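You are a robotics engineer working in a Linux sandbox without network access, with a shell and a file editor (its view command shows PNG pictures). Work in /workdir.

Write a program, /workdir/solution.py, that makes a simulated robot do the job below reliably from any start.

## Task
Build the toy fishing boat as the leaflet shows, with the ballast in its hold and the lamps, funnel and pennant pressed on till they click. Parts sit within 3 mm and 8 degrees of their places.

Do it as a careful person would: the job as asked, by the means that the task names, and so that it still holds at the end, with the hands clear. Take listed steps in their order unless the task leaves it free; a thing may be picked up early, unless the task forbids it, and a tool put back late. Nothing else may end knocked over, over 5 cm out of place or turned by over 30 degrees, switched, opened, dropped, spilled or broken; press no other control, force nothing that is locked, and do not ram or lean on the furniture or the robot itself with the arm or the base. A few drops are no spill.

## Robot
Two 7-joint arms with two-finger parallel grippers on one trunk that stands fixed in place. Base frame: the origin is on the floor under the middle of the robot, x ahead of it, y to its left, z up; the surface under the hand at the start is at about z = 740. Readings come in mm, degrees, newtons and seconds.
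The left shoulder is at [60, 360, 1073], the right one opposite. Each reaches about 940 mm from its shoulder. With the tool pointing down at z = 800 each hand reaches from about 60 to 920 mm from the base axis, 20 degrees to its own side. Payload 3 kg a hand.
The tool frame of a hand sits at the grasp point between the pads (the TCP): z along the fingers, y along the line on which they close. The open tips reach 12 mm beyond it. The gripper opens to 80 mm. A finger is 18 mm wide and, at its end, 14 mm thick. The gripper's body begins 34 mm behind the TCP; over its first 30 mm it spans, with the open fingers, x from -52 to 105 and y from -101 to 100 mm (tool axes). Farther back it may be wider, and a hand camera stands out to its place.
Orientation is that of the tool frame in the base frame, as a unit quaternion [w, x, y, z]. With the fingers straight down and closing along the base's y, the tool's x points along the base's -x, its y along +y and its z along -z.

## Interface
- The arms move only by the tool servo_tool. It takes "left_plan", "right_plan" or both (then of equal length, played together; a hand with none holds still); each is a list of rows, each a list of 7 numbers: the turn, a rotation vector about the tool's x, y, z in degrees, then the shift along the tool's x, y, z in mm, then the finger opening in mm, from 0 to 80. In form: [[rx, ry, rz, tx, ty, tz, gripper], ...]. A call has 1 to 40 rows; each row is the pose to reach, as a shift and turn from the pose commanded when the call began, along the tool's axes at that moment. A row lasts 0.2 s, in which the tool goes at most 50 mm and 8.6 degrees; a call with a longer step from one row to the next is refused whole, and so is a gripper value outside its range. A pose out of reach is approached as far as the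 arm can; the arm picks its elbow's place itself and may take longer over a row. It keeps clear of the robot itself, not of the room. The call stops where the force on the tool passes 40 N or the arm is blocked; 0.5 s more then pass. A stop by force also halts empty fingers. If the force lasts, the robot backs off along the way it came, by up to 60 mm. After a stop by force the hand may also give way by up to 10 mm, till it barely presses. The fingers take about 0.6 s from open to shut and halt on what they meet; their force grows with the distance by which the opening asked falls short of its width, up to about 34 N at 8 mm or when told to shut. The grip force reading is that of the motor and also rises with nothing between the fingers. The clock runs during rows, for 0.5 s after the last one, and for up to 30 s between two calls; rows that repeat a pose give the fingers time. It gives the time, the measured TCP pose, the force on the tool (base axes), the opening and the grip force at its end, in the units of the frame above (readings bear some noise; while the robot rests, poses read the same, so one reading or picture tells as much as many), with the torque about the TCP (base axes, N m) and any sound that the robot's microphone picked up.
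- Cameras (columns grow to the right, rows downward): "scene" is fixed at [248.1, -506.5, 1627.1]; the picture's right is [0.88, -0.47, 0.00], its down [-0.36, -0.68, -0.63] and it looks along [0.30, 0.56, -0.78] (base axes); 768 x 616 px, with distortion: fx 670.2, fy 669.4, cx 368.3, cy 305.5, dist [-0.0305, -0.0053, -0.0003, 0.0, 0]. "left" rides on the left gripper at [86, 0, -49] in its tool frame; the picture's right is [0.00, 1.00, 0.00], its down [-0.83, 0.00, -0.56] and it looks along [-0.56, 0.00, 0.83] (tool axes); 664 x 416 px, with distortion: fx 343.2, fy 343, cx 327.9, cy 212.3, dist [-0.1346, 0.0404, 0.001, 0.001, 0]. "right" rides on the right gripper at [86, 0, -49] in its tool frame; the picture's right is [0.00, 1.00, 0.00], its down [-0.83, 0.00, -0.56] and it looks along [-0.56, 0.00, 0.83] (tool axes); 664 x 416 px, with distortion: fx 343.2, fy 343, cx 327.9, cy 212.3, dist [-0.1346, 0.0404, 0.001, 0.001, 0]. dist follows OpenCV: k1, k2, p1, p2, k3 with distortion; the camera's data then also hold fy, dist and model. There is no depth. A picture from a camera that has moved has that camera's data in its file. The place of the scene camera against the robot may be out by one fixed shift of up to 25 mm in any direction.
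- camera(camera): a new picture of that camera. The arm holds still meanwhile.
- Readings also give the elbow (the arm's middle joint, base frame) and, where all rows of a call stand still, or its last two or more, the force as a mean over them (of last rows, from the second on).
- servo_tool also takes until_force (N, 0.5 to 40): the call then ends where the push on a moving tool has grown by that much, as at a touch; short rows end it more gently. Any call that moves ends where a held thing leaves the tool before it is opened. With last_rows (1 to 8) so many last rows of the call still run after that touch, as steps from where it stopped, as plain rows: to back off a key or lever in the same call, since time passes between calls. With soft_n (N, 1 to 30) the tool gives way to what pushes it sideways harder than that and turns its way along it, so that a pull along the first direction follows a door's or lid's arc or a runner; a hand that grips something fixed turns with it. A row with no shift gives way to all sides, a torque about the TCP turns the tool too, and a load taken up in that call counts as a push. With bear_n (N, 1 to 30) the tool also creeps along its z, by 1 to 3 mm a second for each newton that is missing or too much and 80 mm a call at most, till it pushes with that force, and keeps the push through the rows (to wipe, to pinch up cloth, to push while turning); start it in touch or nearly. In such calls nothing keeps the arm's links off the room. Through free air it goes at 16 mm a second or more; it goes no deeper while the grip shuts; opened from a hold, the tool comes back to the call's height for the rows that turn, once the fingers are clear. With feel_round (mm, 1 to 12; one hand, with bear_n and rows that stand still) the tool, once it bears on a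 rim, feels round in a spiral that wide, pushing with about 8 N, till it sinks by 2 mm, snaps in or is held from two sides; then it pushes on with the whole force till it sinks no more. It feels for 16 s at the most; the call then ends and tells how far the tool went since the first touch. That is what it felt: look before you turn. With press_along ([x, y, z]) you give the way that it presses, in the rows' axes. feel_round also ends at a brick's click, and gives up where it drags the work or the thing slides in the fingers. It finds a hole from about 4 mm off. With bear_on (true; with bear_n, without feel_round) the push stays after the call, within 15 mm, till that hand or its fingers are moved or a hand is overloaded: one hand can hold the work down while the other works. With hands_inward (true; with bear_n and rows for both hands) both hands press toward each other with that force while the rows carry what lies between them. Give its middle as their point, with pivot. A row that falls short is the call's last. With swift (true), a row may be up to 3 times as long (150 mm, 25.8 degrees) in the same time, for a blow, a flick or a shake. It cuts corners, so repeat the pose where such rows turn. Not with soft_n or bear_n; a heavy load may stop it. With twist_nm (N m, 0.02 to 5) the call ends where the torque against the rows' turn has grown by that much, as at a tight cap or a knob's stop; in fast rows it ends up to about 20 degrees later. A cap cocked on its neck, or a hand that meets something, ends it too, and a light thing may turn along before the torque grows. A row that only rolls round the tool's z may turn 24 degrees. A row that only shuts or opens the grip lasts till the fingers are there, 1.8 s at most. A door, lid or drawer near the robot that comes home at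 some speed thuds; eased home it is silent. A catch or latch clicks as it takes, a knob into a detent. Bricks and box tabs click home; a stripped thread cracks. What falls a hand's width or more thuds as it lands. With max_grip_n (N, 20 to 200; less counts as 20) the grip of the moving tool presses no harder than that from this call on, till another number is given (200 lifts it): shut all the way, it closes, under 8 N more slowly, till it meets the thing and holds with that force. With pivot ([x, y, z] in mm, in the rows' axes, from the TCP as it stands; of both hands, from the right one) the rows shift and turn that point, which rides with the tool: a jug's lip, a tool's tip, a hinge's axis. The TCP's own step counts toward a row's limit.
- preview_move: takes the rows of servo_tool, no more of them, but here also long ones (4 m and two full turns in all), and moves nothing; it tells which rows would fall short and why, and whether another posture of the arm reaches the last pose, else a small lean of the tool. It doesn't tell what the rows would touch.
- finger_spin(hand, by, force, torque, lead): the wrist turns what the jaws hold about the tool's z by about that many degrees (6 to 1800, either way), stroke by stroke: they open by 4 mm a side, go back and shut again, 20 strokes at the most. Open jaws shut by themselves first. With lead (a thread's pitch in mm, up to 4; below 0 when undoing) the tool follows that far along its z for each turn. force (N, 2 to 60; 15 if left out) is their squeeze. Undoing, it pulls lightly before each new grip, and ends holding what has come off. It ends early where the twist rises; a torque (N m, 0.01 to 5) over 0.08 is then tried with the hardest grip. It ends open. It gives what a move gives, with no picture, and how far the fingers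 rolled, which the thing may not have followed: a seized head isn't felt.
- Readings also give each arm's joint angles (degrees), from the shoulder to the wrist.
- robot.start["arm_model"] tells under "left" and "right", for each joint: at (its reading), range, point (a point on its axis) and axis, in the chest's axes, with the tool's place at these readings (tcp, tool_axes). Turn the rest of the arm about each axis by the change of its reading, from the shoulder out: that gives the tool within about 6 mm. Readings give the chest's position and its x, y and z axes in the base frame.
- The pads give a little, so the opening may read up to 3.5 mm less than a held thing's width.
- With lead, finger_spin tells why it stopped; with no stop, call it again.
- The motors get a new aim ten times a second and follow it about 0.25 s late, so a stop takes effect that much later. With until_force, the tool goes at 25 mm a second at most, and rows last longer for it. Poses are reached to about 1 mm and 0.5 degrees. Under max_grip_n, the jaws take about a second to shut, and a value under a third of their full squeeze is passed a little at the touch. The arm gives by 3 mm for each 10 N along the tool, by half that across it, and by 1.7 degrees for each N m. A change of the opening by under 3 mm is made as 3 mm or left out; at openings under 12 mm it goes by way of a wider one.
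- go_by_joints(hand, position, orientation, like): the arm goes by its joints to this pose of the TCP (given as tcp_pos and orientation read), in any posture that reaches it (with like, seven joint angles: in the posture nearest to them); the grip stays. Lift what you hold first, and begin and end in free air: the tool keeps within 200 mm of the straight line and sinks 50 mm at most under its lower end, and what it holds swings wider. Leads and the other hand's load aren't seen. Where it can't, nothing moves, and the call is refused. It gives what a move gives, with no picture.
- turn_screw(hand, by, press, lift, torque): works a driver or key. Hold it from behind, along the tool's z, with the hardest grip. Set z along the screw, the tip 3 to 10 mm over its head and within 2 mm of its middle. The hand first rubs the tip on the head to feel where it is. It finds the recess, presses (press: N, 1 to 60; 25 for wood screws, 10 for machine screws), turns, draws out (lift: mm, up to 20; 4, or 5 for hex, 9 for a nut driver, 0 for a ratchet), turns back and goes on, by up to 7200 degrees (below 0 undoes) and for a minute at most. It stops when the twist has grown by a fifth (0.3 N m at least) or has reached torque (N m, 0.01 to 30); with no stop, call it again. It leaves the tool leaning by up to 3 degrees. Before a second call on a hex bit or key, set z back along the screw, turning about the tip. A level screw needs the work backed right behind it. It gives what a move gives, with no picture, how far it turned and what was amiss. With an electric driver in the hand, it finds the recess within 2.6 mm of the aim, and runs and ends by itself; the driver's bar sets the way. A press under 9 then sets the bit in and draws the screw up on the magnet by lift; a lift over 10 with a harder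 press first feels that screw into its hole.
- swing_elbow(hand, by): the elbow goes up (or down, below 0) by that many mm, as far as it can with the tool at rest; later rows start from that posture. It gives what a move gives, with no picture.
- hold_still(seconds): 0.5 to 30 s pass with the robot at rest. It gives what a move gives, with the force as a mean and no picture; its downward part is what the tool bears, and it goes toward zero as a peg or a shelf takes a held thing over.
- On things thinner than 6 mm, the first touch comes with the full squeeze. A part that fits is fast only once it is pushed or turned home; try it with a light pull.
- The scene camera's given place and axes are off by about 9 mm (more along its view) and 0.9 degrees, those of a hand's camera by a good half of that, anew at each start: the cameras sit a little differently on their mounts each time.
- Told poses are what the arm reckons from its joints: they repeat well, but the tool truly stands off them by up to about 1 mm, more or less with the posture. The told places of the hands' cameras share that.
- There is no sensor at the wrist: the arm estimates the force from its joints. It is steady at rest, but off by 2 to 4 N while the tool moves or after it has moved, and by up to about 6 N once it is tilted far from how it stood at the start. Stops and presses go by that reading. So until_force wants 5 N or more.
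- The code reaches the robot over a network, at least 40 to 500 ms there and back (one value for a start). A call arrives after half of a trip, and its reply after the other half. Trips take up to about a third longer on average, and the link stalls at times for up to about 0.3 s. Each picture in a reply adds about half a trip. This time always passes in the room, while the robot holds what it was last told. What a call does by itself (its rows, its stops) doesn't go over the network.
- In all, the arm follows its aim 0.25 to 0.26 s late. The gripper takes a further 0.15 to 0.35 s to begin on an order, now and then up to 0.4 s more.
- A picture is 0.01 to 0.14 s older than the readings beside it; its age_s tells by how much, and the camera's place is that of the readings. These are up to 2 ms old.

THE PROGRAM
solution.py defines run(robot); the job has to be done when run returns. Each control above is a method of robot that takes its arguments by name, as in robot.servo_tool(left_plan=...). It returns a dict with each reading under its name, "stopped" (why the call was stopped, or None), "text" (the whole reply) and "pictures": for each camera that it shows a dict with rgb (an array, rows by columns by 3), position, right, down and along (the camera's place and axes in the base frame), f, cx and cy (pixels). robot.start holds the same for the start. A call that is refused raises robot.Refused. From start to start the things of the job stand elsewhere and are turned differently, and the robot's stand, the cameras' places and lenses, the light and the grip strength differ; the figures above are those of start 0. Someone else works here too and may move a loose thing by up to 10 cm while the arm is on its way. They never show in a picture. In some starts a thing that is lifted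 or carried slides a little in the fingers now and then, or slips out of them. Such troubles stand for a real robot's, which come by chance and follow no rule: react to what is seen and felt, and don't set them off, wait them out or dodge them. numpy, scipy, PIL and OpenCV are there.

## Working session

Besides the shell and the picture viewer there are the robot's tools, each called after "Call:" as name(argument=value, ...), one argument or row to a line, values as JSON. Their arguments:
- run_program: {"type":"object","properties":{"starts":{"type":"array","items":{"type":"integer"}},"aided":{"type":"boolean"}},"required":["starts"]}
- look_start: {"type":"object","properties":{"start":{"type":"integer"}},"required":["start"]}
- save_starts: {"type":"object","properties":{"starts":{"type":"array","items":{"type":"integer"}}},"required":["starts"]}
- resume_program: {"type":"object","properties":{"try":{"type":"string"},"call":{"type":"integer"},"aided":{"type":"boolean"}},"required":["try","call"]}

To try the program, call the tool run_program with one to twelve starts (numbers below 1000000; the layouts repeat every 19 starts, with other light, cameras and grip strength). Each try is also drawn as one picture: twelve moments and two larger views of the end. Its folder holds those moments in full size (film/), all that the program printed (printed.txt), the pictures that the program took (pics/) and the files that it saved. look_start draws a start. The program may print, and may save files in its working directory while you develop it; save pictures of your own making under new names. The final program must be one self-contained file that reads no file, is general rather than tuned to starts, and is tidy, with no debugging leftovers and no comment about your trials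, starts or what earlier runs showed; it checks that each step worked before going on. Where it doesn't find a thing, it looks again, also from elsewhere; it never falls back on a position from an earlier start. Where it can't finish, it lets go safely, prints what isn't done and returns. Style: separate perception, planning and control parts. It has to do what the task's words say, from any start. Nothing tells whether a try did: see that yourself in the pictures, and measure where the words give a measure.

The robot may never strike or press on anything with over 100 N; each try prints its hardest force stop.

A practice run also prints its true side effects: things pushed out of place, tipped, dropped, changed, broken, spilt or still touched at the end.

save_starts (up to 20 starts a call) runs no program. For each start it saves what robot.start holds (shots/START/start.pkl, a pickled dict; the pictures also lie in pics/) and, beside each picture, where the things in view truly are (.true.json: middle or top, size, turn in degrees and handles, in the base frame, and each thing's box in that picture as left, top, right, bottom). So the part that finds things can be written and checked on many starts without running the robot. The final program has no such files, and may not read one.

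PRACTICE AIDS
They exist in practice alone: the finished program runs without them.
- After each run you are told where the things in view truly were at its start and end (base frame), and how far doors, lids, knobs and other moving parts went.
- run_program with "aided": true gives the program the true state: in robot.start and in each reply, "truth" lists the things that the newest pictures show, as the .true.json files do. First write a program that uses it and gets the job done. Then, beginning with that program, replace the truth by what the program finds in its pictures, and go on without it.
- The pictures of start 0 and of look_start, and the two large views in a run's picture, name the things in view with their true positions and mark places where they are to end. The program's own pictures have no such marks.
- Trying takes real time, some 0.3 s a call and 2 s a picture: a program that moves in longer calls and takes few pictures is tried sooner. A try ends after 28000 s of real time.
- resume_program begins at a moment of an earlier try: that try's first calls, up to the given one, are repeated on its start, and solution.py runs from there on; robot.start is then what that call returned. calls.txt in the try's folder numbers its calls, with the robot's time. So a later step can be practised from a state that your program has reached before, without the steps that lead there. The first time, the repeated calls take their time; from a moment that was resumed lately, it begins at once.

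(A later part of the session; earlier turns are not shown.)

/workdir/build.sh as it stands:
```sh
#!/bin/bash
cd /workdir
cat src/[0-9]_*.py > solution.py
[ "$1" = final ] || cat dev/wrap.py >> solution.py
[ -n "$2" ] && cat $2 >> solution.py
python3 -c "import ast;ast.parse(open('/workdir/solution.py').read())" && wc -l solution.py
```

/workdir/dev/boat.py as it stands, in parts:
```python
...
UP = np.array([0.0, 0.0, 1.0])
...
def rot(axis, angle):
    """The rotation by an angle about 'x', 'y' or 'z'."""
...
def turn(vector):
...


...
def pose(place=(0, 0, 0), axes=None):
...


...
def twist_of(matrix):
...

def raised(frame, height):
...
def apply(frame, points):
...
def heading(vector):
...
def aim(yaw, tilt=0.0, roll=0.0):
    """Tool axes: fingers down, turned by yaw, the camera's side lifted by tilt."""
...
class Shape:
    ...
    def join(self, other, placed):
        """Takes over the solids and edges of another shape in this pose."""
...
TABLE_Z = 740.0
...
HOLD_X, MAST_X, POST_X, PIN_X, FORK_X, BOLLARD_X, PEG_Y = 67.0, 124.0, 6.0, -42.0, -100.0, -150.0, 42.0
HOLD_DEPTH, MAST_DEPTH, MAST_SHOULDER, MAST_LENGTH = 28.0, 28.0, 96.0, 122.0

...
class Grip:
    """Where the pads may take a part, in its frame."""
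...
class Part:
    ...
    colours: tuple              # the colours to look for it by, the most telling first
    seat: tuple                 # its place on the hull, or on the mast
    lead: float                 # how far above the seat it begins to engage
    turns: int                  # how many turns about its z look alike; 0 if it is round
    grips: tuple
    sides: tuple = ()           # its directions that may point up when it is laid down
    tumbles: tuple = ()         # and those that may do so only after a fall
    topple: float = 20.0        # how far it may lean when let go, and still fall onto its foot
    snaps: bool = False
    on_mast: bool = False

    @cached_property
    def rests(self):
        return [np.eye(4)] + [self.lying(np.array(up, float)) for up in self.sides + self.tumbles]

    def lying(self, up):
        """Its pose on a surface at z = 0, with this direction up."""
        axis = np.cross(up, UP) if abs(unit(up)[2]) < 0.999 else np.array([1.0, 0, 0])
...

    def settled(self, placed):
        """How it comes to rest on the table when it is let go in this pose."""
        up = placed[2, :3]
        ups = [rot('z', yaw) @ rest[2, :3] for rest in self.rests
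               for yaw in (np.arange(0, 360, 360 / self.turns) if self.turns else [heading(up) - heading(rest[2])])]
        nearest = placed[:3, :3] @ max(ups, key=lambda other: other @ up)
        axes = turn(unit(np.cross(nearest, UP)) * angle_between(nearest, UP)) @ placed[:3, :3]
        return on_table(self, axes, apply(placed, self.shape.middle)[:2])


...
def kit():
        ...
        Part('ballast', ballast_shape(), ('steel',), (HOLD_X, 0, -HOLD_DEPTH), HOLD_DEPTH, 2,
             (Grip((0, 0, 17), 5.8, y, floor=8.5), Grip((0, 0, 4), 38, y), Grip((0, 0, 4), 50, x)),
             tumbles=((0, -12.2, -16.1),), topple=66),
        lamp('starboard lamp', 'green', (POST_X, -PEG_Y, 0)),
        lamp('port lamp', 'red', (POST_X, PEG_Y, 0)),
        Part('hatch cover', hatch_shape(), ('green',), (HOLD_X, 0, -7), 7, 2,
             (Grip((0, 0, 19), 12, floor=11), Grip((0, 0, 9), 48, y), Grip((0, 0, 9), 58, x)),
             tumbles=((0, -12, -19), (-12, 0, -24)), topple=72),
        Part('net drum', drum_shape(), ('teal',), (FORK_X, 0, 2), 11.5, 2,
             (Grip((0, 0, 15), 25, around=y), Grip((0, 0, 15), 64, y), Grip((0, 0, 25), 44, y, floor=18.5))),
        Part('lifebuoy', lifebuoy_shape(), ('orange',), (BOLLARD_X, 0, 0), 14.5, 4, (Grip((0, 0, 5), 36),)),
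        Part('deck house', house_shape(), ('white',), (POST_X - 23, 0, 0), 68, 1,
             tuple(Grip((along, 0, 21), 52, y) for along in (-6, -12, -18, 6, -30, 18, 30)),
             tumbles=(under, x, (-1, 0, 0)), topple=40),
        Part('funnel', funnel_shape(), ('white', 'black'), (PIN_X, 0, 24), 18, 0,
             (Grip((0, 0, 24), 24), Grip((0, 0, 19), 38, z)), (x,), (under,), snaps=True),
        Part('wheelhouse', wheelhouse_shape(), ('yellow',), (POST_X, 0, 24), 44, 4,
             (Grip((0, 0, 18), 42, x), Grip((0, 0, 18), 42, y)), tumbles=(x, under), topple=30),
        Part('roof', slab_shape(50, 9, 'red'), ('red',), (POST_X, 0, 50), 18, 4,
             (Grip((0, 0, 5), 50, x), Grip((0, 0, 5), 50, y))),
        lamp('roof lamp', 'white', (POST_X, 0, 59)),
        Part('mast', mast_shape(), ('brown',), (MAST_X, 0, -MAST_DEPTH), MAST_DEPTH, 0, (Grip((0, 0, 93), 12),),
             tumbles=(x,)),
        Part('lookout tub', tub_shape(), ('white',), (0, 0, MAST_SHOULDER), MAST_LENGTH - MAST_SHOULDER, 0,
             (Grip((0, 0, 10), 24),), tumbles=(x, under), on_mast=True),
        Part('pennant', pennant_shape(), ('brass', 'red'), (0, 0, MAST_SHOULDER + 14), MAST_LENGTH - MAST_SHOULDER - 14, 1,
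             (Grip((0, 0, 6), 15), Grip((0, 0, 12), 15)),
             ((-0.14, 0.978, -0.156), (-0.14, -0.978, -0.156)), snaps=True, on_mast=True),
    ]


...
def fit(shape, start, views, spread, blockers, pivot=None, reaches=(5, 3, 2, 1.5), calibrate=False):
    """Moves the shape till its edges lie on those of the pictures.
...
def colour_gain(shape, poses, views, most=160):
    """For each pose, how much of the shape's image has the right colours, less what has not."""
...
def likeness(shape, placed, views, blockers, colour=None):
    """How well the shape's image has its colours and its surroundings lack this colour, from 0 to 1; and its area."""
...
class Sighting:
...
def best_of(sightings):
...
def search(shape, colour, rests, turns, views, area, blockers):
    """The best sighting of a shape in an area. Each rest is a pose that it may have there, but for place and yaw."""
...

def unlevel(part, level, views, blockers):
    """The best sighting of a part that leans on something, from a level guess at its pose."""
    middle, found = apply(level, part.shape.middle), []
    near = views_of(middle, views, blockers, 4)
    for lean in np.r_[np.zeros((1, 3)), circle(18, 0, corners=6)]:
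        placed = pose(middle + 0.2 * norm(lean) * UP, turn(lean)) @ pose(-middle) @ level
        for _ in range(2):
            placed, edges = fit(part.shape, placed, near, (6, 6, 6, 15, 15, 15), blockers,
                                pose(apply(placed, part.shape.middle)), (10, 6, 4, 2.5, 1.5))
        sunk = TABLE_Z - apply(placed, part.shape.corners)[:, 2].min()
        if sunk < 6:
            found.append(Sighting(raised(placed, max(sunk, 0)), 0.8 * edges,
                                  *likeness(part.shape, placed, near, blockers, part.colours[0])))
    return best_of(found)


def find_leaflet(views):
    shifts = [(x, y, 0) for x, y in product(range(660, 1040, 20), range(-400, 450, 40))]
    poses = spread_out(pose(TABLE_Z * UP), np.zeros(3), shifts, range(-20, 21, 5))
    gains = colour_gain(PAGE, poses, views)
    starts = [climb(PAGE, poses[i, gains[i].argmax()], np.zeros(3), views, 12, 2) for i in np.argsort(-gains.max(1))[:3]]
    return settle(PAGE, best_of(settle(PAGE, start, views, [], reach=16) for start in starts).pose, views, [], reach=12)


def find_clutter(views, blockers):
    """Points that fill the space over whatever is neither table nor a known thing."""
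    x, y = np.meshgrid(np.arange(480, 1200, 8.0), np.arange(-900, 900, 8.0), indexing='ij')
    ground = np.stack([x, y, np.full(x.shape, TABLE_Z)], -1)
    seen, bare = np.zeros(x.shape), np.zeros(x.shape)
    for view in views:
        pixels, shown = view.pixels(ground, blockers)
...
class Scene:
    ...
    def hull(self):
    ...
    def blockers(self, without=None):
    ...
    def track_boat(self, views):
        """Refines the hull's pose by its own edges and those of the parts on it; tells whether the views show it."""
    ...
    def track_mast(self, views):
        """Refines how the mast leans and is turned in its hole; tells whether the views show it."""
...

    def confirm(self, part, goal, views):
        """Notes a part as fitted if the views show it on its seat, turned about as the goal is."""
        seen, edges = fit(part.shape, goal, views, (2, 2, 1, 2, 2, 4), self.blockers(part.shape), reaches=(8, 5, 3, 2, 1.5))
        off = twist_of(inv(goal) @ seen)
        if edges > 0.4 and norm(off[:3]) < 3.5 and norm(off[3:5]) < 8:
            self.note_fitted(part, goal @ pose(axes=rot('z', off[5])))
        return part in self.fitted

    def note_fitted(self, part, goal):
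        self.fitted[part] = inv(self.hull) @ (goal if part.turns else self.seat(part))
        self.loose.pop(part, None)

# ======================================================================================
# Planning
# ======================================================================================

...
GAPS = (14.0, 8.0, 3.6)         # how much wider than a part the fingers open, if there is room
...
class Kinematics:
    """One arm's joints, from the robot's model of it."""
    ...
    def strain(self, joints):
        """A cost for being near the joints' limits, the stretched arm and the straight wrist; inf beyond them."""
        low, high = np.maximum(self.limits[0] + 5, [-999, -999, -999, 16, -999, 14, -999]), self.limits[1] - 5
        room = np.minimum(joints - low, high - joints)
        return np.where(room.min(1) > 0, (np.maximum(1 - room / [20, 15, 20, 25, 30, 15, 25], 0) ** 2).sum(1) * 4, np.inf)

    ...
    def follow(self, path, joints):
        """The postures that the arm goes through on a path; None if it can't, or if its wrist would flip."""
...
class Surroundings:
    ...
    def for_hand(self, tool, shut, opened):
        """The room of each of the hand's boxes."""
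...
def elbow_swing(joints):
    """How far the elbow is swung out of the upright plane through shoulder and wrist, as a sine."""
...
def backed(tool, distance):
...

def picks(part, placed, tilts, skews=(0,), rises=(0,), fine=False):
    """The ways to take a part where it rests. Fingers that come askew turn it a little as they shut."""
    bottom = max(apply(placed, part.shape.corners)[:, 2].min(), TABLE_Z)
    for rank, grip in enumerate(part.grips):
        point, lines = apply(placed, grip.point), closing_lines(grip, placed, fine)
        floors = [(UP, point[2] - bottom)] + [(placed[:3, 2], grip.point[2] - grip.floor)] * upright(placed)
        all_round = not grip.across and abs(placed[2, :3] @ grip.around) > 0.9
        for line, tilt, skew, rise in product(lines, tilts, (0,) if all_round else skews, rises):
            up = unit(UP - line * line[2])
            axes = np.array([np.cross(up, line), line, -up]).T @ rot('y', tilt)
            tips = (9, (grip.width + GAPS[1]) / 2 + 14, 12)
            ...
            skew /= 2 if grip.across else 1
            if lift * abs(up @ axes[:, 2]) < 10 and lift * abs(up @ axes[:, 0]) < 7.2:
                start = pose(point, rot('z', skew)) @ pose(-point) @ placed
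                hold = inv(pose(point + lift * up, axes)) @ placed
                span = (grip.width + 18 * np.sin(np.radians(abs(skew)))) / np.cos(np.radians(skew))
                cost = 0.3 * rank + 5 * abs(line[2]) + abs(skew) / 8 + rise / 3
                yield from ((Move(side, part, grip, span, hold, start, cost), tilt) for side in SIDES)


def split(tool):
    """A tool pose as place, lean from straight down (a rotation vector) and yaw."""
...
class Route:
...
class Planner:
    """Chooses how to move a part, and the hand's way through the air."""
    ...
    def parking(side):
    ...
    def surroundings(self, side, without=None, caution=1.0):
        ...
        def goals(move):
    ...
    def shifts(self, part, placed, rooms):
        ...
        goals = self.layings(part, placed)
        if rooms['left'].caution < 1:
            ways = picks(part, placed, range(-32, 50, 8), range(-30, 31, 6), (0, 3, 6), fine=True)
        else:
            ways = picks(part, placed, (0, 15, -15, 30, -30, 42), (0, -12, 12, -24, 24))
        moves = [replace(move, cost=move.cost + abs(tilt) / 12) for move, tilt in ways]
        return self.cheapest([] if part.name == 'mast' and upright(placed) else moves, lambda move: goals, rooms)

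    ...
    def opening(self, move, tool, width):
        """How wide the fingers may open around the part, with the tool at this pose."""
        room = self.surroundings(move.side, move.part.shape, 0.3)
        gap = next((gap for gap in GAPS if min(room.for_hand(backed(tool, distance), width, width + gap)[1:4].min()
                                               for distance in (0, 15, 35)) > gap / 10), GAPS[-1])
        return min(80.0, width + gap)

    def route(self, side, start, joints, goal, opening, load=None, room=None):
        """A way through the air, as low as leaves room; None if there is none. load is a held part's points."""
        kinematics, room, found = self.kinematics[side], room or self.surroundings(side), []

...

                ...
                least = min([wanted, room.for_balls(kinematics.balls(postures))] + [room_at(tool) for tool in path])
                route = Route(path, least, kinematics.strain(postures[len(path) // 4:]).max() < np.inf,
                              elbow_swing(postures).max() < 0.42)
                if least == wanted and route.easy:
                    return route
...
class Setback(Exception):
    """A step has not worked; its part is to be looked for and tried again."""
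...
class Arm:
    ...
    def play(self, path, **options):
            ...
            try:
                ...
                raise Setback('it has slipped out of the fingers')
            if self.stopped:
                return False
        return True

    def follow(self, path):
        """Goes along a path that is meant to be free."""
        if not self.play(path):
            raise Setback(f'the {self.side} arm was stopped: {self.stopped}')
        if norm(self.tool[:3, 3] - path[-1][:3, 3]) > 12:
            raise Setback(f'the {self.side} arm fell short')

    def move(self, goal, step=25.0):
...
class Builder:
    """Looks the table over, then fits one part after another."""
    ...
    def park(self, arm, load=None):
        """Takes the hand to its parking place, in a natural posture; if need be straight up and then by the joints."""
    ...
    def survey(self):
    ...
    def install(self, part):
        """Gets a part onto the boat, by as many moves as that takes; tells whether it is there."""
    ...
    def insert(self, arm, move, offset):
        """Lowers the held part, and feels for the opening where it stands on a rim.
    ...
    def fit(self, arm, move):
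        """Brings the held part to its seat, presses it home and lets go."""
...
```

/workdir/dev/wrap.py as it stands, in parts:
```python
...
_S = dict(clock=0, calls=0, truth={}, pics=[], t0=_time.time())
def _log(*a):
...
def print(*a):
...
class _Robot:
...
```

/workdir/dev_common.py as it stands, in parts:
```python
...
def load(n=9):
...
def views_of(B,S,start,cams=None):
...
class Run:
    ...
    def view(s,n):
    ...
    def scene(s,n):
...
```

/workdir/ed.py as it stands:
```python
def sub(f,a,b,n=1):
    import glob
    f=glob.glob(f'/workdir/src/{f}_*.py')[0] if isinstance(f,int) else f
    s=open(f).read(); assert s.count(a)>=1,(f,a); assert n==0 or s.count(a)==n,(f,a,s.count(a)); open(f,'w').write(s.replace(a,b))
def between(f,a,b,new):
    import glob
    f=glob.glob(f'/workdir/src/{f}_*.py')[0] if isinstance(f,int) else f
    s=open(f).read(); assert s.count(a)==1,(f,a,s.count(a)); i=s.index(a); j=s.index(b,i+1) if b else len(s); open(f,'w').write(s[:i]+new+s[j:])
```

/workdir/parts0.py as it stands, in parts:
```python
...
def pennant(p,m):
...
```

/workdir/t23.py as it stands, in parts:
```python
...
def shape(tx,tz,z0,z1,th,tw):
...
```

```bash
cd /workdir && cat > t33.py <<'E'
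import re,glob,sys,numpy as np
for nm in ('mast','lookout tub','pennant'):
  for f in sorted(sum((glob.glob(f'runs/{p}*/log.txt') for p in sys.argv[1:]),[])):
    L=open(f).read().split('\n'); mv=None; seq=[]
    for l in L:
        m=re.search(r'== '+nm+r' (\w+) .*> .* y(-?\d+) t(-?\d+) final True',l)
        if m: mv=m; seq=[]
        m=re.search(r' insert '+nm+r' (\w+) \[(.*?)\]',l)
        if m and mv:
            d=np.array(m[2].split(),float); y=np.radians(float(mv[2])); X=-np.array([np.cos(y),np.sin(y)]); Y=np.array([-np.sin(y),np.cos(y)])
            seq.append(f"{'+' if m[1]=='True' else ''}({d[:2]@X:.1f},{d[:2]@Y:.1f})")
            if m[1]=='True' and (nm=='pennant' or len(seq)>1): print(nm[:4],f[5:16],mv[1][0],mv[2],mv[3],' '.join(seq))
E
python3 t33.py 027 030 031
```

```text
look 030_start12 r -15 0 (0.5,0.3) (0.5,0.2) (1.1,0.6) +(-0.9,0.3)
look 030_start9/ r -60 0 (0.3,0.4) +(-0.1,0.2)
look 031_start19 l -150 0 (-0.1,1.8) (0.6,-0.3) (0.1,0.2) +(-0.2,0.7)
penn 027_start4/ r 75 13 +(-0.4,-0.3)
penn 027_start5/ r 120 -1 (-0.3,-0.9) (0.2,-0.3) (0.6,-0.4) (-0.6,0.2) (0.5,0.7) (0.3,-0.8) (2.0,-0.5) +(-1.5,-0.2)
penn 027_start6/ l -120 1 +(-0.6,0.3)
penn 030_start10 r 90 13 +(-0.3,-0.5)
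penn 030_start11 r 60 -0 (0.1,0.3) (-0.5,-0.1) (0.5,0.1) +(-0.4,0.5)
penn 030_start12 r 120 1 (0.3,0.1) (0.2,0.3) (1.1,-0.6) +(-1.0,-0.2)
penn 030_start7/ r 60 12 +(-0.2,-0.5)
penn 030_start8/ r 60 12 +(0.0,0.2)
penn 030_start9/ r 60 0 (-0.2,0.7) (-0.1,0.0) (1.5,-0.4) (-0.6,0.2) (0.1,0.2) (-0.2,0.0) (1.2,-0.5) +(-1.7,-0.0)
penn 031_start13 r 60 -0 (-0.3,0.2) (-0.5,-0.5) (0.8,0.1) (0.2,0.4) (0.0,-0.1) (-0.5,-0.9) (1.6,-0.2) +(-1.0,0.0)
penn 031_start14 r 90 12 (-0.2,-1.6) (0.6,0.5) (-0.0,-0.7) +(0.1,0.1)
penn 031_start15 r 60 12 (0.6,-0.5) (0.4,-0.4) (0.7,0.3) +(-0.9,-0.6)
penn 031_start16 r 120 -12 (0.4,-0.8) +(0.1,-0.9)
penn 031_start17 r 105 12 +(-0.1,-0.9)
penn 031_start18 r 75 -0 +(-0.2,-0.0)
penn 031_start19 r 60 12 +(-1.3,-0.5)
penn 031_start20 r 60 1 (-0.4,-0.5) (-0.6,-0.1) (1.0,-0.4) +(-1.4,-0.1)
penn 031_start21 r 59 12 +(-1.4,-0.4)
penn 031_start22 r 120 12 (-0.4,-0.4) (0.5,-0.4) (0.5,0.3) +(-0.2,-0.6)
```

```bash
cd /workdir && cat > t34.py <<'E'
from dev_common import *
import re
B=load(); inv=np.linalg.inv; out=[]; ims=[]
for f in sorted(sum((glob.glob(f'runs/{p}*/log.txt') for p in sys.argv[1:]),[])):
    name=f.split('/')[1]; L=open(f).read(); R=Run(B,name+'/..//'+name) if 0 else Run(B,name)
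    cs=[int(c) for c in re.findall(r'^\s*(\d+) +[\d.]+ find_in_hand pennant',L,re.M)]
    if len(cs)<2: continue
    c=cs[1]; v=R.view(c); sc=R.scene(c); tr=R.P[c]['truth']
    m=re.search(rf'^\s*{c} +[\d.]+ find_in_hand pennant.*GERR \[(.*?)\].*change \[(.*?)\].* ERR \[(.*?)\]',L,re.M)
    if not m: continue
    g,ch,e=(np.array(x.split(),float) for x in m.groups())
    sc.track_boat([v]); sc.track_mast([v]); A=v.tool[:3,:3]; A=B.aim(B.heading(-A[:,0]))
    tub=R.K['lookout tub']; te=B.apply(sc.hull@sc.fitted[tub],tub.shape.middle)-tr['lookout tub']['centre'] if 'lookout tub' in tr else np.full(3,np.nan)
    he=B.apply(sc.hull,(0.75,0,0))-[*tr['toy hull']['centre'][:2],797] if 'toy hull' in tr else np.full(3,np.nan)
    out.append(np.r_[g@A,e@A,te@A,he@A])
out=np.array(out); print(len(out)); print('gripped, seen, tub, hull'); print(np.nanmean(out,0).reshape(-1,3).round(2)); print(np.nanstd(out,0).reshape(-1,3).round(2))
E
python3 t34.py 027 030 031
```

```text
19
gripped, seen, tub, hull
[[ 0.6   0.18  0.06]
 [ 0.84  0.23  0.05]
 [ 1.54  0.04 -0.99]
 [ 1.05  0.04 -0.01]]
[[1.07 0.83 0.81]
 [1.28 0.94 0.81]
 [1.15 0.88 0.06]
 [0.87 1.01 0.06]]
```

```bash
cd /workdir && python3 - <<'E'
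from ed import *
sub(2,"HOLD_DEPTH, MAST_DEPTH, MAST_SHOULDER, MAST_LENGTH = 28.0, 28.0, 96.0, 122.0","HOLD_DEPTH, MAST_DEPTH, MAST_SHOULDER, MAST_LENGTH, PENNANT_BORE = 28.0, 28.0, 95.0, 122.0, 10.5")
sub(2,"(0, 0, MAST_SHOULDER + 14), MAST_LENGTH - MAST_SHOULDER - 14, 1,","(0, 0, MAST_LENGTH - PENNANT_BORE), PENNANT_BORE, 1,")
sub(2,"(FORK_X, 0, 2), 11.5, 2,","(FORK_X, 0, 2), 23.5, 2,")
sub(2,"(POST_X, 0, 59))","(POST_X, 0, 60))")
between(3,"def unlevel(","def find_leaflet",'''def unlevel(part, level, views, blockers):
    """The best sighting of a part that leans on something, from a level guess at its pose."""
    shape, chance, found = part.shape, np.random.default_rng(0), []
    near = views_of(apply(level, shape.middle), views, blockers, 4)

    def fittest(poses, most):
        return poses[np.argsort(-colour_gain(shape, poses, near))[:most]]

    def scattered(placed, number, shifts, lean, yaw):
        middle = apply(placed, shape.middle)
        yaws, leans = chance.uniform(-yaw, yaw, number), chance.normal(0, (lean, lean, 0), (number, 3))
        places = middle + chance.normal(0, shifts, (number, 3))
        return np.array([placed] + [pose(place, axes @ rot('z', angle)) @ pose(-middle) @ placed
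                                    for place, axes, angle in zip(places, turn(leans), yaws)])

    starts = [raised(level, 4), *fittest(scattered(raised(level, 8), 1200, (4, 4, 7), 22, 180), 8)] if near else ()
    for placed in starts:
        for scale in (1, 1, 0.6, 0.6, 0.3):
            placed = fittest(scattered(placed, 50, 2 * scale, 8 * scale, 12 * scale), 1)[0]
        for _ in range(2):
            placed, edges = fit(shape, placed, near, (6, 6, 6, 15, 15, 15), blockers,
                                pose(apply(placed, shape.middle)), (10, 6, 4, 2.5, 1.5))
        sunk = TABLE_Z - apply(placed, shape.corners)[:, 2].min()
        if sunk < 6:
            found.append(Sighting(raised(placed, max(sunk, 0)), 0.8 * edges,
                                  *likeness(shape, placed, near, blockers, part.colours[0])))
    return best_of(found)


''')
between(3,"    def confirm(self, part, goal, views):","    def note_fitted",'''    def confirm(self, part, goal, views):
        """Notes a part as fitted if the views show it on its seat, turned about as the goal is. The boat may have slid."""
        on_hull = inv(self.hull) @ goal
        for _ in range(2):
            goal = self.hull @ on_hull
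            seen, edges = fit(part.shape, goal, views, (2, 2, 1, 2, 2, 4), self.blockers(part.shape),
                              reaches=(8, 5, 3, 2, 1.5))
            off = twist_of(inv(goal) @ seen)
            if edges > 0.4 and norm(off[:3]) < 3.5 and norm(off[3:5]) < 8:
                self.note_fitted(part, goal @ pose(axes=rot('z', off[5])))
            if part in self.fitted or not self.track_boat(views):
                break
        return part in self.fitted

''')
sub(4,"[-999, -999, -999, 16, -999, 14, -999]","[-999, -999, -999, 25, -999, 14, -999]")
sub(4,"def picks(part, placed, tilts, skews=(0,), rises=(0,), fine=False):","def picks(part, placed, tilts, skews=(0,), rises=(0,), asides=(0,), fine=False):")
sub(4,"""        for line, tilt, skew, rise in product(lines, tilts, (0,) if all_round else skews, rises):
""","""        for line, tilt, skew, rise, aside in product(lines, tilts, (0,) if all_round else skews, rises, asides):
""")
sub(4,"""            if lift * abs(up @ axes[:, 2]) < 10 and lift * abs(up @ axes[:, 0]) < 7.2:
                start = pose(point, rot('z', skew)) @ pose(-point) @ placed
                hold = inv(pose(point + lift * up, axes)) @ placed
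""","""            offset = lift * up + aside * np.cross(up, line)
            if abs(offset @ axes[:, 2]) < 10 and abs(offset @ axes[:, 0]) < 7.2 and not (aside and all_round):
                start = pose(point, rot('z', skew)) @ pose(-point) @ placed
                hold = inv(pose(point + offset, axes)) @ placed
""")
sub(4,"abs(skew) / 8 + rise / 3","abs(skew) / 8 + rise / 3 + abs(aside) / 3")
sub(4,"""            ways = picks(part, placed, range(-32, 50, 8), range(-30, 31, 6), (0, 3, 6), fine=True)
        else:
            ways = picks(part, placed, (0, 15, -15, 30, -30, 42), (0, -12, 12, -24, 24))
        moves = [replace(move, cost=move.cost + abs(tilt) / 12) for move, tilt in ways]
""","""            takes = picks(part, placed, range(-32, 50, 8), range(-30, 31, 10), (0, 3, 6), (0, -5, 5), fine=True)
        else:
            takes = picks(part, placed, (0, 15, -15, 30, -30, 42), (0, -12, 12, -24, 24), asides=(0, -4, 4))
        moves = [replace(move, cost=move.cost + abs(tilt) / 12) for move, tilt in takes]
""")
between(4,"        room = self.surroundings(move.side, move.part.shape, 0.3)\n        gap = next","    def route",'''        room = self.surroundings(move.side, move.part.shape, 0.3)
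        rooms = [np.min([room.for_hand(backed(tool, distance), width, width + gap)[:4] for distance in (0, 15, 35)], 0)
                 for gap in GAPS]
        gap = next(gap for gap, least in zip(GAPS, rooms) if (least > np.minimum(gap / 10, rooms[-1] - 0.2)).all())
        return min(80.0, width + gap)

''')
sub(5,"""            if self.stopped:
                return False
        return True
""","""            if not self.stopped and norm(self.tool[:3, 3] - goals[-1, :3, 3]) > 12:
                self.stopped = 'it fell short'
            if self.stopped:
                return False
        return True
""")
sub(5,"""            raise Setback(f'the {self.side} arm was stopped: {self.stopped}')
        if norm(self.tool[:3, 3] - path[-1][:3, 3]) > 12:
            raise Setback(f'the {self.side} arm fell short')
""","""            raise Setback(f'the {self.side} arm was stopped: {self.stopped}')
""")
E
python3 t31.py; python3 - <<'E'
import sys; sys.path.insert(0,'/workdir')
from dev_common import *
B=load(); s0=pickle.load(open('shots/13/start.pkl','rb')); chest=B.pose(s0['chest position'],np.array(s0['chest axes']).T)
K=B.Kinematics(s0['arm_model']['right'],chest)
R=Run(B,'031_start13'); sc=R.scene(116); pl=B.Planner({s:B.Kinematics(s0['arm_model'][s],chest) for s in B.SIDES},sc)
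q=np.array([7,-36,-14,136,-9,80,-3.]); r=pl.route('right',pl.parking('right'),q,B.pose((817.5,-124.7,858.5),B.aim(21)),28)
print(K.follow(r.path,q)[:,3].round(), max(t[2,3] for t in r.path))
E
```

```text
 level () [0. 0. 0.] 0 0.0 0.0
 level (np.float64(796.7787435075413),) [613. 150. 797.] 157 0.24 0.6
 level (750.0,) [0. 0. 0.] 0 0.0 0.0
 unlevel from [613. 150. 797.] 157 > [616. 142. 817.] [-0.52 -0.45  0.73] 0.65 0.84 173.3 5.79
True
0.8010471204188482 0.8260733156266606
[137. 138. 138. 136. 134. 131. 128. 125. 121. 117. 113. 108. 103.  97.  91.  84.  76.  66.  53.  27.  31.  46.  51.  54.  57.  58.  59.  59.  59.  58.  56.  53.  50.] 1215.0
```

```bash
cd /workdir && python3 - <<'E'
from ed import *
sub(2,"    snaps: bool = False\n","    rolls: int = 1              # how many turns about its y look alike\n    snaps: bool = False\n")
sub(2,"""    def settled(self, placed):""",'''    def righted(self, placed):
        """The most upright of the poses that look like this one."""
        middle = self.shape.middle
        return max((placed @ pose(middle, rot('y', 360 * k / self.rolls)) @ pose(-middle) for k in range(self.rolls)),
                   key=itemgetter((2, 2)))

    def settled(self, placed):''')
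sub(2,"Grip((0, 0, 25), 44, y, floor=18.5))),","Grip((0, 0, 25), 44, y, floor=18.5)),\n             rolls=8),")
sub(3,"""        sunk = TABLE_Z - apply(placed, shape.corners)[:, 2].min()
""","""        placed, sunk = part.righted(placed), TABLE_Z - apply(placed, shape.corners)[:, 2].min()
""")
sub(4,"""                route = Route(path, least, kinematics.strain(postures[len(path) // 4:]).max() < np.inf,
                              elbow_swing(postures).max() < 0.42)
""","""                bent = postures[:, 3].min() > min(45, joints[3], postures[-1, 3]) - 5
                route = Route(path, least, bent and kinematics.strain(postures[len(path) // 4:]).max() < np.inf,
                              elbow_swing(postures).max() < 0.42)
""")
E
python3 t31.py | tail -3; python3 - <<'E'
import pickle,glob
for f in sorted(glob.glob('/workdir/runs/03*/pics.pkl')):
    P=pickle.load(open(f,'rb')); t={}
    for p in P: t.update(p['truth'])
    print(f[14:25],{k[-8:]:v['tilt'] for k,v in t.items() if v['tilt']>1 and k not in ('pennant',)})
E
time python3 t24.py 031_start15 127 "port lamp" | tail -3
```

```text
 unlevel from [613. 150. 797.] 157 > [617. 153. 814.] [-0.12  0.45  0.89] 0.64 0.82 175.0 5.75
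True
0.8010471204188482 0.8260733156266606
030_start10 {'net drum': 9}
030_start11 {'net drum': 9}
030_start12 {'net drum': 9}
030_start7/ {'net drum': 9}
030_start8/ {'net drum': 9}
030_start9/ {'net drum': 9}
031_start13 {'net drum': 9}
031_start14 {'net drum': 9}
031_start15 {'net drum': 9}
031_start16 {'net drum': 9}
031_start17 {'net drum': 9}
031_start18 {'net drum': 9}
031_start19 {'net drum': 9}
031_start20 {'net drum': 9}
031_start21 {'net drum': 9}
031_start22 {'net drum': 9}Traceback (most recent call last):
  File "/workdir/t24.py", line 10, in <module>
    pl.route=route; m=pl.next_move(p); print(m.side,m.cost,yt(m.pick),yt(m.put))
                      ~~~~~~~~~~~~^^^
  File "/workdir/dev/boat.py", line 1399, in next_move
    move = self.first_move(part, self.scene.loose[part], rooms)
                                 ~~~~~~~~~~~~~~~~^^^^^^
KeyError: Part(name='port lamp', shape=<boat.Shape object at 0x7f63e17217b0>, colours=('red',), seat=(6.0, 42.0, 0), lead=9, turns=0, grips=(Grip(point=(0, 0, 13.5), width=14, across=None, around=(0, 0, 1), floor=2), Grip(point=(0, 0, 10), width=20, across=(0, 0, 1), around=(0, 0, 1), floor=0.0)), sides=((1, 0, 0),), tumbles=(), topple=20.0, rolls=1, snaps=True, on_mast=False)

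real	0m0.966s
user	0m0.876s
sys	0m0.088s
```

```bash
cd /workdir && export OMP_NUM_THREADS=1 OPENBLAS_NUM_THREADS=1; time python3 t24.py 031_start15 152 "port lamp" | tail -3; cat t7.py
```

```text
  [472. 329. 860.] y-0 t12 (15, 18, np.True_, np.True_, np.float64(40.0)) 0.0s
  [653.  44. 845.] y-30 t12 (18, 11, np.True_, np.True_, np.float64(30.0)) 0.8s
left 18.966491962880127 [511.  72. 756.] y-151 t48 [451. 321. 756.] y-86 t48
from dev_common import *
B=load(); K=B.kit(); cal=pickle.load(open('dev/cal.pkl','rb')); P=pickle.load(open('dev/poses.pkl','rb'))
def yt(T):
    return f"y{B.heading(-T[:3,0]):.0f} t{np.degrees(np.arcsin(T[2,0])):.0f}"
for st in map(int,sys.argv[1:]):
    s0=pickle.load(open(f'shots/{st}/start.pkl','rb')); chest=B.pose(s0['chest position'],np.array(s0['chest axes']).T)
    kin={s:B.Kinematics(s0['arm_model'][s],chest) for s in B.SIDES}; t=P[st]['truth']
    sc=B.Scene(); sc.fixed[B.HULL]=cal[st][0]
    sc.fixed[B.LEAFLET]=B.pose(np.r_[t['leaflet']['centre'][:2],740],B.rot('z',t['leaflet']['yaw']+90))@B.pose((-96.5,0,0))
    sc.fixed[B.BLOCK]=B.pose(np.r_[t['mast block']['centre'][:2],740],B.rot('z',t['mast block']['yaw']))
    for p in K: sc.loose[p]=P[st][p.name]
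    S=[s for s in pickle.load(open(f'data/s{st}.pkl','rb')) if s['tag']=='survey']; V,cams=views_of(B,S,st); sc.clutter=B.find_clutter(V,sc.blockers())
    pl=B.Planner(kin,sc); print('start',st,len(sc.clutter))
    for p in K:
        out=[]; t0=time.time()
        for k in range(4):
            m=pl.next_move(p)
            if m is None: out.append('NONE '+str(sc.loose[p][:3,3].round())); break
            out.append(f"{m.side[0]} {m.cost:.1f} w{m.grip.width:.0f} [{yt(m.pick)} > {yt(m.put)}{'' if m.final else m.goal[:2,3].round()}]")
            if m.final: break
            sc.loose[p]=p.settled(m.goal)
        del sc.loose[p]; sc.fitted[p]=np.linalg.inv(sc.hull)@sc.seat(p)
        if len(out)>2 or 'NONE' in out[-1] or time.time()-t0>12 or float(out[0].split()[1])>14: print('  ',p.name[:9].ljust(9),' '.join(out),f'{time.time()-t0:.1f}s',flush=True)
real	0m31.206s
user	0m31.108s
sys	0m0.092s
```

```bash
cd /workdir && cat > dev/slip.py <<'E'


import random as _random
_get = _Robot.__getattr__
_dropped = {}
def _getattr(s, name):
    call = _get(s, name)
    if name != 'servo_tool': return call
    def g(**kw):
        b = _S['builder']; side = 'left' if 'left_plan' in kw else 'right'; arm = b.arms[side]; rows = kw[side + '_plan']
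        if arm.held and len(rows) >= 8 and 'until_force' not in kw and _dropped.get(arm.held.part, 0) < 1 and _random.random() < 0.45:
            _dropped[arm.held.part] = 1; k = _random.randrange(0, len(rows) - 5)
            for r in rows[k:k + 4]: r[6] = min(80, arm.width + 12)
            _log('PRINT DROP', arm.held.part.name, k, len(rows), (arm.tool @ pose(rows[k + 2][3:6]))[:3, 3].round())
            if len(rows) - k < 12 and len(rows) < 34: rows += [list(rows[-1]) for _ in range(5)]
        return call(**kw)
    return g
_Robot.__getattr__ = _getattr
def _build(self):
    self.survey(); _random.seed(int(self.scene.hull[0, 3] * 1000)); K = {p.name: p for p in self.parts}; self.TRIES = 5
    needs = {'hatch cover': 'ballast', 'funnel': 'deck house', 'wheelhouse': 'deck house', 'roof': 'wheelhouse', 'roof lamp': 'roof', 'lookout tub': 'mast', 'pennant': 'lookout tub'}
    for part in self.parts:
        if part.name not in needs or K[needs[part.name]] in self.scene.fitted:
            if not self.install(part): print('GAVE UP', part.name)
    for arm in self.arms.values():
        with suppress(Setback): self.park(arm)
    return [part for part in self.parts if part not in self.scene.fitted]
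Builder.build = _build
def print(*a):
    import sys
    _log('PRINT', *a)
    if ':' not in a[0] or 'Not done' in a[0]: _bi.print(*a)
    if sys.exc_info()[0] not in (None, Setback): _log('PRINT', _tb.format_exc()[-900:])
E
./build.sh dev dev/slip.py
```

```text
2109 solution.py
```

Call:
run_program(
  starts=[0,1,3,11,12,18],
  aided=true,
)

```text
start 0: the program ran to its end; ended at 1527 s after 562 calls; force stops 0; side effects: tb mast is still touched; picture: runs/032_start0/film.png
truly, at the start (base frame, mm): ballast weight middle [717.0, -320.0, 750.0], turned 56.0 degrees; hatch cover middle [543.0, -148.0, 751.0], turned 68.0 degrees; deck house middle [468.0, 300.0, 752.0], turned 79.0 degrees; wheelhouse middle [679.0, 399.0, 753.0], turned 76.0 degrees; wheelhouse roof middle [468.0, 108.0, 744.0], turned -25.0 degrees; net drum middle [700.0, 325.0, 755.0], turned 121.0 degrees; toy lifebuoy middle [784.0, 209.0, 745.0], turned 125.0 degrees; mast middle [660.0, -197.0, 809.0], turned -61.0 degrees; lookout tub middle [453.0, -150.0, 747.0], turned -123.0 degrees; roof lamp middle [381.0, 26.0, 747.0], turned 42.0 degrees; port lamp middle [576.0, -337.0, 747.0], turned 30.0 degrees; starboard lamp middle [738.0, -99.0, 747.0], turned 138.0 degrees; ship funnel middle [805.0, 288.0, 752.0], turned 45.0 degrees; pennant middle [576.0, -271.0, 745.0], turned 109.0 degrees; toy hull middle [610.0, 100.0, 809.0], turned -90.0 degrees; mast block middle [660.0, -197.0, 754.0], turned -61.0 degrees
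truly, at the end (base frame, mm): hatch cover middle [611.0, 33.0, 802.0], turned 90.0 degrees; deck house middle [611.0, 117.0, 809.0], turned -90.0 degrees; wheelhouse middle [611.0, 94.0, 834.0], turned 90.0 degrees; wheelhouse roof middle [611.0, 94.0, 851.0], turned 90.0 degrees; net drum middle [611.0, 200.0, 814.0], turned -90.0 degrees; toy lifebuoy middle [610.0, 250.0, 802.0], turned 3.0 degrees; mast middle [120.0, -17.0, 146.0], turned 11.0 degrees; lookout tub middle [453.0, -150.0, 747.0], turned -123.0 degrees; roof lamp middle [611.0, 94.0, 867.0], turned -142.0 degrees; port lamp middle [653.0, 94.0, 807.0], turned -48.0 degrees; starboard lamp middle [569.0, 94.0, 807.0], turned -121.0 degrees; ship funnel middle [611.0, 142.0, 840.0], turned -57.0 degrees; pennant middle [576.0, -271.0, 745.0], turned 109.0 degrees
GAVE UP mast
Not done: mast, lookout tub, pennant
calls 562 pictures 161 clock 1526.7 real 1326

start 1: the program ran to its end; ended at 2161 s after 779 calls; force stops 0; side effects: none; picture: runs/032_start1/film.png
truly, at the start (base frame, mm): ballast weight middle [471.0, -13.0, 750.0], turned -3.0 degrees; hatch cover middle [754.0, -342.0, 751.0], turned 153.0 degrees; deck house middle [611.0, 259.0, 752.0], turned -98.0 degrees; wheelhouse middle [716.0, 251.0, 753.0], turned -174.0 degrees; wheelhouse roof middle [596.0, 359.0, 744.0], turned 66.0 degrees; net drum middle [784.0, 359.0, 755.0], turned -13.0 degrees; toy lifebuoy middle [735.0, 159.0, 745.0], turned -56.0 degrees; mast middle [769.0, -254.0, 809.0], turned -103.0 degrees; lookout tub middle [527.0, -303.0, 747.0], turned -161.0 degrees; roof lamp middle [648.0, -253.0, 747.0], turned -32.0 degrees; port lamp middle [731.0, -79.0, 747.0],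 turned -104.0 degrees; starboard lamp middle [455.0, 158.0, 747.0], turned -179.0 degrees; ship funnel middle [707.0, 19.0, 752.0], turned 114.0 degrees; pennant middle [628.0, -428.0, 745.0], turned 168.0 degrees; toy hull middle [610.0, 0.0, 809.0], turned -90.0 degrees; mast block middle [769.0, -254.0, 754.0], turned -103.0 degrees
truly, at the end (base frame, mm): hatch cover middle [608.0, -63.0, 802.0], turned 89.0 degrees; deck house middle [609.0, 21.0, 809.0], turned -90.0 degrees; wheelhouse middle [609.0, -2.0, 834.0], turned -90.0 degrees; wheelhouse roof middle [609.0, -2.0, 851.0], turned 179.0 degrees; net drum middle [609.0, 104.0, 814.0], turned -90.0 degrees; toy lifebuoy middle [610.0, 154.0, 802.0], turned -90.0 degrees; mast middle [607.0, -120.0, 830.0], turned -77.0 degrees; lookout tub middle [608.0, -120.0, 871.0], turned 81.0 degrees; roof lamp middle [609.0, -2.0, 867.0], turned -145.0 degrees; port lamp middle [651.0, -2.0, 807.0], turned 84.0 degrees; starboard lamp middle [567.0, -2.0, 807.0], turned 89.0 degrees; ship funnel middle [609.0, 46.0, 840.0], turned 124.0 degrees; pennant middle [607.0, -134.0, 898.0], turned -91.0 degrees
The boat is built.
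calls 779 pictures 193 clock 2160.9 real 1559

start 3: the program ran to its end; ended at 2383 s after 745 calls; force stops 2, the hardest at 40 N; side effects: tb block tipped; picture: runs/032_start3/film.png
truly, at the start (base frame, mm): ballast weight middle [526.0, -332.0, 750.0], turned 26.0 degrees; hatch cover middle [702.0, -429.0, 751.0], turned -89.0 degrees; deck house middle [655.0, 260.0, 752.0], turned -139.0 degrees; wheelhouse middle [529.0, 259.0, 753.0], turned -167.0 degrees; wheelhouse roof middle [730.0, 12.0, 744.0], turned -173.0 degrees; net drum middle [743.0, 88.0, 755.0], turned 98.0 degrees; toy lifebuoy middle [453.0, 165.0, 745.0], turned 3.0 degrees; mast middle [730.0, -277.0, 809.0], turned -56.0 degrees; lookout tub middle [512.0, -429.0, 747.0], turned 93.0 degrees; roof lamp middle [445.0, -180.0, 747.0], turned -73.0 degrees; port lamp middle [647.0, -368.0, 747.0], turned 64.0 degrees; starboard lamp middle [887.0, -265.0, 747.0], turned 49.0 degrees; ship funnel middle [493.0, -42.0, 752.0], turned -43.0 degrees; pennant middle [403.0, -53.0, 745.0], turned -32.0 degrees; toy hull middle [610.0, -50.0, 809.0], turned -90.0 degrees; mast block middle [730.0, -277.0, 754.0], turned -56.0 degrees
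truly, at the end (base frame, mm): ballast weight middle [396.0, 19.0, 771.0], turned 155.0 degrees; hatch cover middle [702.0, -429.0, 751.0], turned -89.0 degrees; deck house middle [380.0, 370.0, 752.0], turned -180.0 degrees; wheelhouse middle [529.0, 259.0, 753.0], turned -167.0 degrees; wheelhouse roof middle [710.0, 55.0, 744.0], turned -180.0 degrees; net drum middle [555.0, -333.0, 755.0], turned -133.0 degrees; toy lifebuoy middle [443.0, 99.0, 745.0], turned -93.0 degrees; mast middle [638.0, -342.0, 756.0], turned -51.0 degrees; lookout tub middle [512.0, -429.0, 747.0], turned 93.0 degrees; roof lamp middle [445.0, -180.0, 747.0], turned -73.0 degrees; port lamp middle [647.0, -368.0, 747.0], turned 64.0 degrees; starboard lamp middle [887.0, -265.0, 747.0], turned 49.0 degrees; ship funnel middle [503.0, -91.0, 752.0], turned 69.0 degrees; pennant middle [402.0, -56.0, 745.0], turned -34.0 degrees
GAVE UP ballast
GAVE UP starboard lamp
GAVE UP port lamp
GAVE UP net drum
GAVE UP lifebuoy
GAVE UP deck house
GAVE UP mast
Not done: ballast, starboard lamp, port lamp, hatch cover, net drum, lifebuoy, deck house, funnel, wheelhouse, roof, roof lamp, mast, lookout tub, pennant
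calls 745 pictures 260 clock 2383.2 real 1763

start 11: the program ran to its end; ended at 1524 s after 570 calls; force stops 0; side effects: none; picture: runs/032_start11/film.png
truly, at the start (base frame, mm): ballast weight middle [570.0, -306.0, 750.0], turned -93.0 degrees; hatch cover middle [489.0, -90.0, 751.0], turned -174.0 degrees; deck house middle [471.0, 322.0, 752.0], turned 0.0 degrees; wheelhouse middle [537.0, 106.0, 753.0], turned 177.0 degrees; wheelhouse roof middle [787.0, 171.0, 744.0], turned 117.0 degrees; net drum middle [463.0, 156.0, 755.0], turned -114.0 degrees; toy lifebuoy middle [759.0, 82.0, 745.0], turned -172.0 degrees; mast middle [779.0, -250.0, 809.0], turned -95.0 degrees; lookout tub middle [506.0, 0.0, 747.0], turned -179.0 degrees; roof lamp middle [678.0, -292.0, 747.0], turned -168.0 degrees; port lamp middle [638.0, -302.0, 747.0], turned -16.0 degrees; starboard lamp middle [546.0, -170.0, 747.0], turned 82.0 degrees; ship funnel middle [785.0, -135.0, 752.0], turned -75.0 degrees; pennant middle [745.0, -450.0, 745.0], turned 151.0 degrees; toy hull middle [660.0, 0.0, 809.0], turned -90.0 degrees; mast block middle [779.0, -250.0, 754.0], turned -95.0 degrees
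truly, at the end (base frame, mm): hatch cover middle [660.0, -68.0, 802.0], turned -90.0 degrees; deck house middle [659.0, 17.0, 809.0], turned -89.0 degrees; wheelhouse middle [659.0, -6.0, 834.0], turned -90.0 degrees; wheelhouse roof middle [659.0, -6.0, 851.0], turned -180.0 degrees; net drum middle [660.0, 100.0, 814.0], turned -90.0 degrees; toy lifebuoy middle [660.0, 150.0, 802.0], turned 179.0 degrees; mast middle [660.0, -125.0, 830.0], turned 169.0 degrees; lookout tub middle [659.0, -125.0, 871.0], turned 91.0 degrees; roof lamp middle [659.0, -6.0, 867.0], turned 133.0 degrees; port lamp middle [701.0, -6.0, 807.0], turned -71.0 degrees; starboard lamp middle [617.0, -6.0, 807.0], turned 75.0 degrees; ship funnel middle [659.0, 42.0, 840.0], turned -116.0 degrees; pennant middle [660.0, -138.0, 898.0], turned -90.0 degrees
The boat is built.
calls 570 pictures 138 clock 1523.9 real 1082

start 12: the program ran to its end; ended at 1770 s after 665 calls; force stops 1, the hardest at 40 N; side effects: none; picture: runs/032_start12/film.png
truly, at the start (base frame, mm): ballast weight middle [512.0, -254.0, 750.0], turned 123.0 degrees; hatch cover middle [644.0, -220.0, 751.0], turned -117.0 degrees; deck house middle [685.0, 339.0, 752.0], turned -89.0 degrees; wheelhouse middle [488.0, 303.0, 753.0], turned -26.0 degrees; wheelhouse roof middle [767.0, 367.0, 744.0], turned -72.0 degrees; net drum middle [813.0, 236.0, 755.0], turned -19.0 degrees; toy lifebuoy middle [548.0, -50.0, 745.0], turned -155.0 degrees; mast middle [785.0, -245.0, 809.0], turned -110.0 degrees; lookout tub middle [686.0, -342.0, 747.0], turned -44.0 degrees; roof lamp middle [521.0, -167.0, 747.0], turned 60.0 degrees; port lamp middle [772.0, 85.0, 747.0], turned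 103.0 degrees; starboard lamp middle [540.0, 208.0, 747.0], turned 57.0 degrees; ship funnel middle [497.0, 110.0, 752.0], turned -80.0 degrees; pennant middle [768.0, -19.0, 745.0], turned -79.0 degrees; mast block middle [785.0, -245.0, 754.0], turned -110.0 degrees; toy hull middle [660.0, 50.0, 809.0], turned -90.0 degrees
truly, at the end (base frame, mm): hatch cover middle [660.0, -19.0, 802.0], turned 90.0 degrees; deck house middle [660.0, 66.0, 809.0], turned -90.0 degrees; wheelhouse middle [659.0, 42.0, 834.0], turned -90.0 degrees; wheelhouse roof middle [660.0, 43.0, 851.0], turned -90.0 degrees; net drum middle [659.0, 149.0, 814.0], turned -90.0 degrees; toy lifebuoy middle [659.0, 198.0, 802.0], turned 95.0 degrees; mast middle [661.0, -75.0, 830.0], turned 151.0 degrees; lookout tub middle [661.0, -75.0, 871.0], turned -138.0 degrees; roof lamp middle [660.0, 43.0, 867.0], turned 108.0 degrees; port lamp middle [702.0, 43.0, 807.0], turned 4.0 degrees; starboard lamp middle [618.0, 42.0, 807.0], turned -152.0 degrees; ship funnel middle [659.0, 91.0, 840.0], turned 58.0 degrees; pennant middle [661.0, -89.0, 898.0], turned -87.0 degrees
The boat is built.
calls 665 pictures 167 clock 1770.0 real 1428

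start 18: the program ran to its end; ended at 2166 s after 748 calls; force stops 3, the hardest at 44 N; side effects: none; picture: runs/032_start18/film.png
truly, at the start (base frame, mm): ballast weight middle [796.0, -350.0, 750.0], turned -18.0 degrees; hatch cover middle [476.0, 52.0, 751.0], turned 89.0 degrees; deck house middle [675.0, 378.0, 752.0], turned -142.0 degrees; wheelhouse middle [625.0, 248.0, 753.0], turned 127.0 degrees; wheelhouse roof middle [495.0, 232.0, 744.0], turned -106.0 degrees; net drum middle [746.0, 242.0, 755.0], turned 122.0 degrees; toy lifebuoy middle [782.0, -27.0, 745.0], turned -121.0 degrees; mast middle [866.0, -231.0, 809.0], turned -74.0 degrees; lookout tub middle [597.0, -270.0, 747.0], turned -105.0 degrees; roof lamp middle [804.0, -83.0, 747.0], turned -54.0 degrees; port lamp middle [806.0, 46.0, 747.0], turned -147.0 degrees; starboard lamp middle [481.0, -31.0, 747.0], turned 36.0 degrees; ship funnel middle [751.0, -104.0, 752.0], turned 77.0 degrees; pennant middle [704.0, -216.0, 745.0], turned -23.0 degrees; mast block middle [866.0, -231.0, 754.0], turned -74.0 degrees; toy hull middle [660.0, 0.0, 809.0], turned -90.0 degrees
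truly, at the end (base frame, mm): hatch cover middle [462.0, 73.0, 751.0], turned 88.0 degrees; deck house middle [624.0, 420.0, 752.0], turned -90.0 degrees; wheelhouse middle [625.0, 248.0, 753.0], turned 127.0 degrees; wheelhouse roof middle [495.0, 232.0, 744.0], turned -106.0 degrees; net drum middle [451.0, -384.0, 755.0], turned 0.0 degrees; toy lifebuoy middle [722.0, 60.0, 757.0], turned -149.0 degrees; mast middle [586.0, -453.0, 746.0], turned -49.0 degrees; lookout tub middle [597.0, -270.0, 747.0], turned -105.0 degrees; roof lamp middle [804.0, -83.0, 747.0], turned -54.0 degrees; port lamp middle [484.0, 419.0, 750.0], turned -84.0 degrees; starboard lamp middle [451.0, -141.0, 747.0], turned 168.0 degrees; ship funnel middle [751.0, -104.0, 752.0], turned 77.0 degrees; pennant middle [704.0, -216.0, 745.0], turned -23.0 degrees
GAVE UP ballast
GAVE UP starboard lamp
GAVE UP port lamp
GAVE UP net drum
GAVE UP lifebuoy
GAVE UP deck house
GAVE UP mast
Not done: ballast, starboard lamp, port lamp, hatch cover, net drum, lifebuoy, deck house, funnel, wheelhouse, roof, roof lamp, mast, lookout tub, pennant
calls 748 pictures 233 clock 2165.7 real 1557
```

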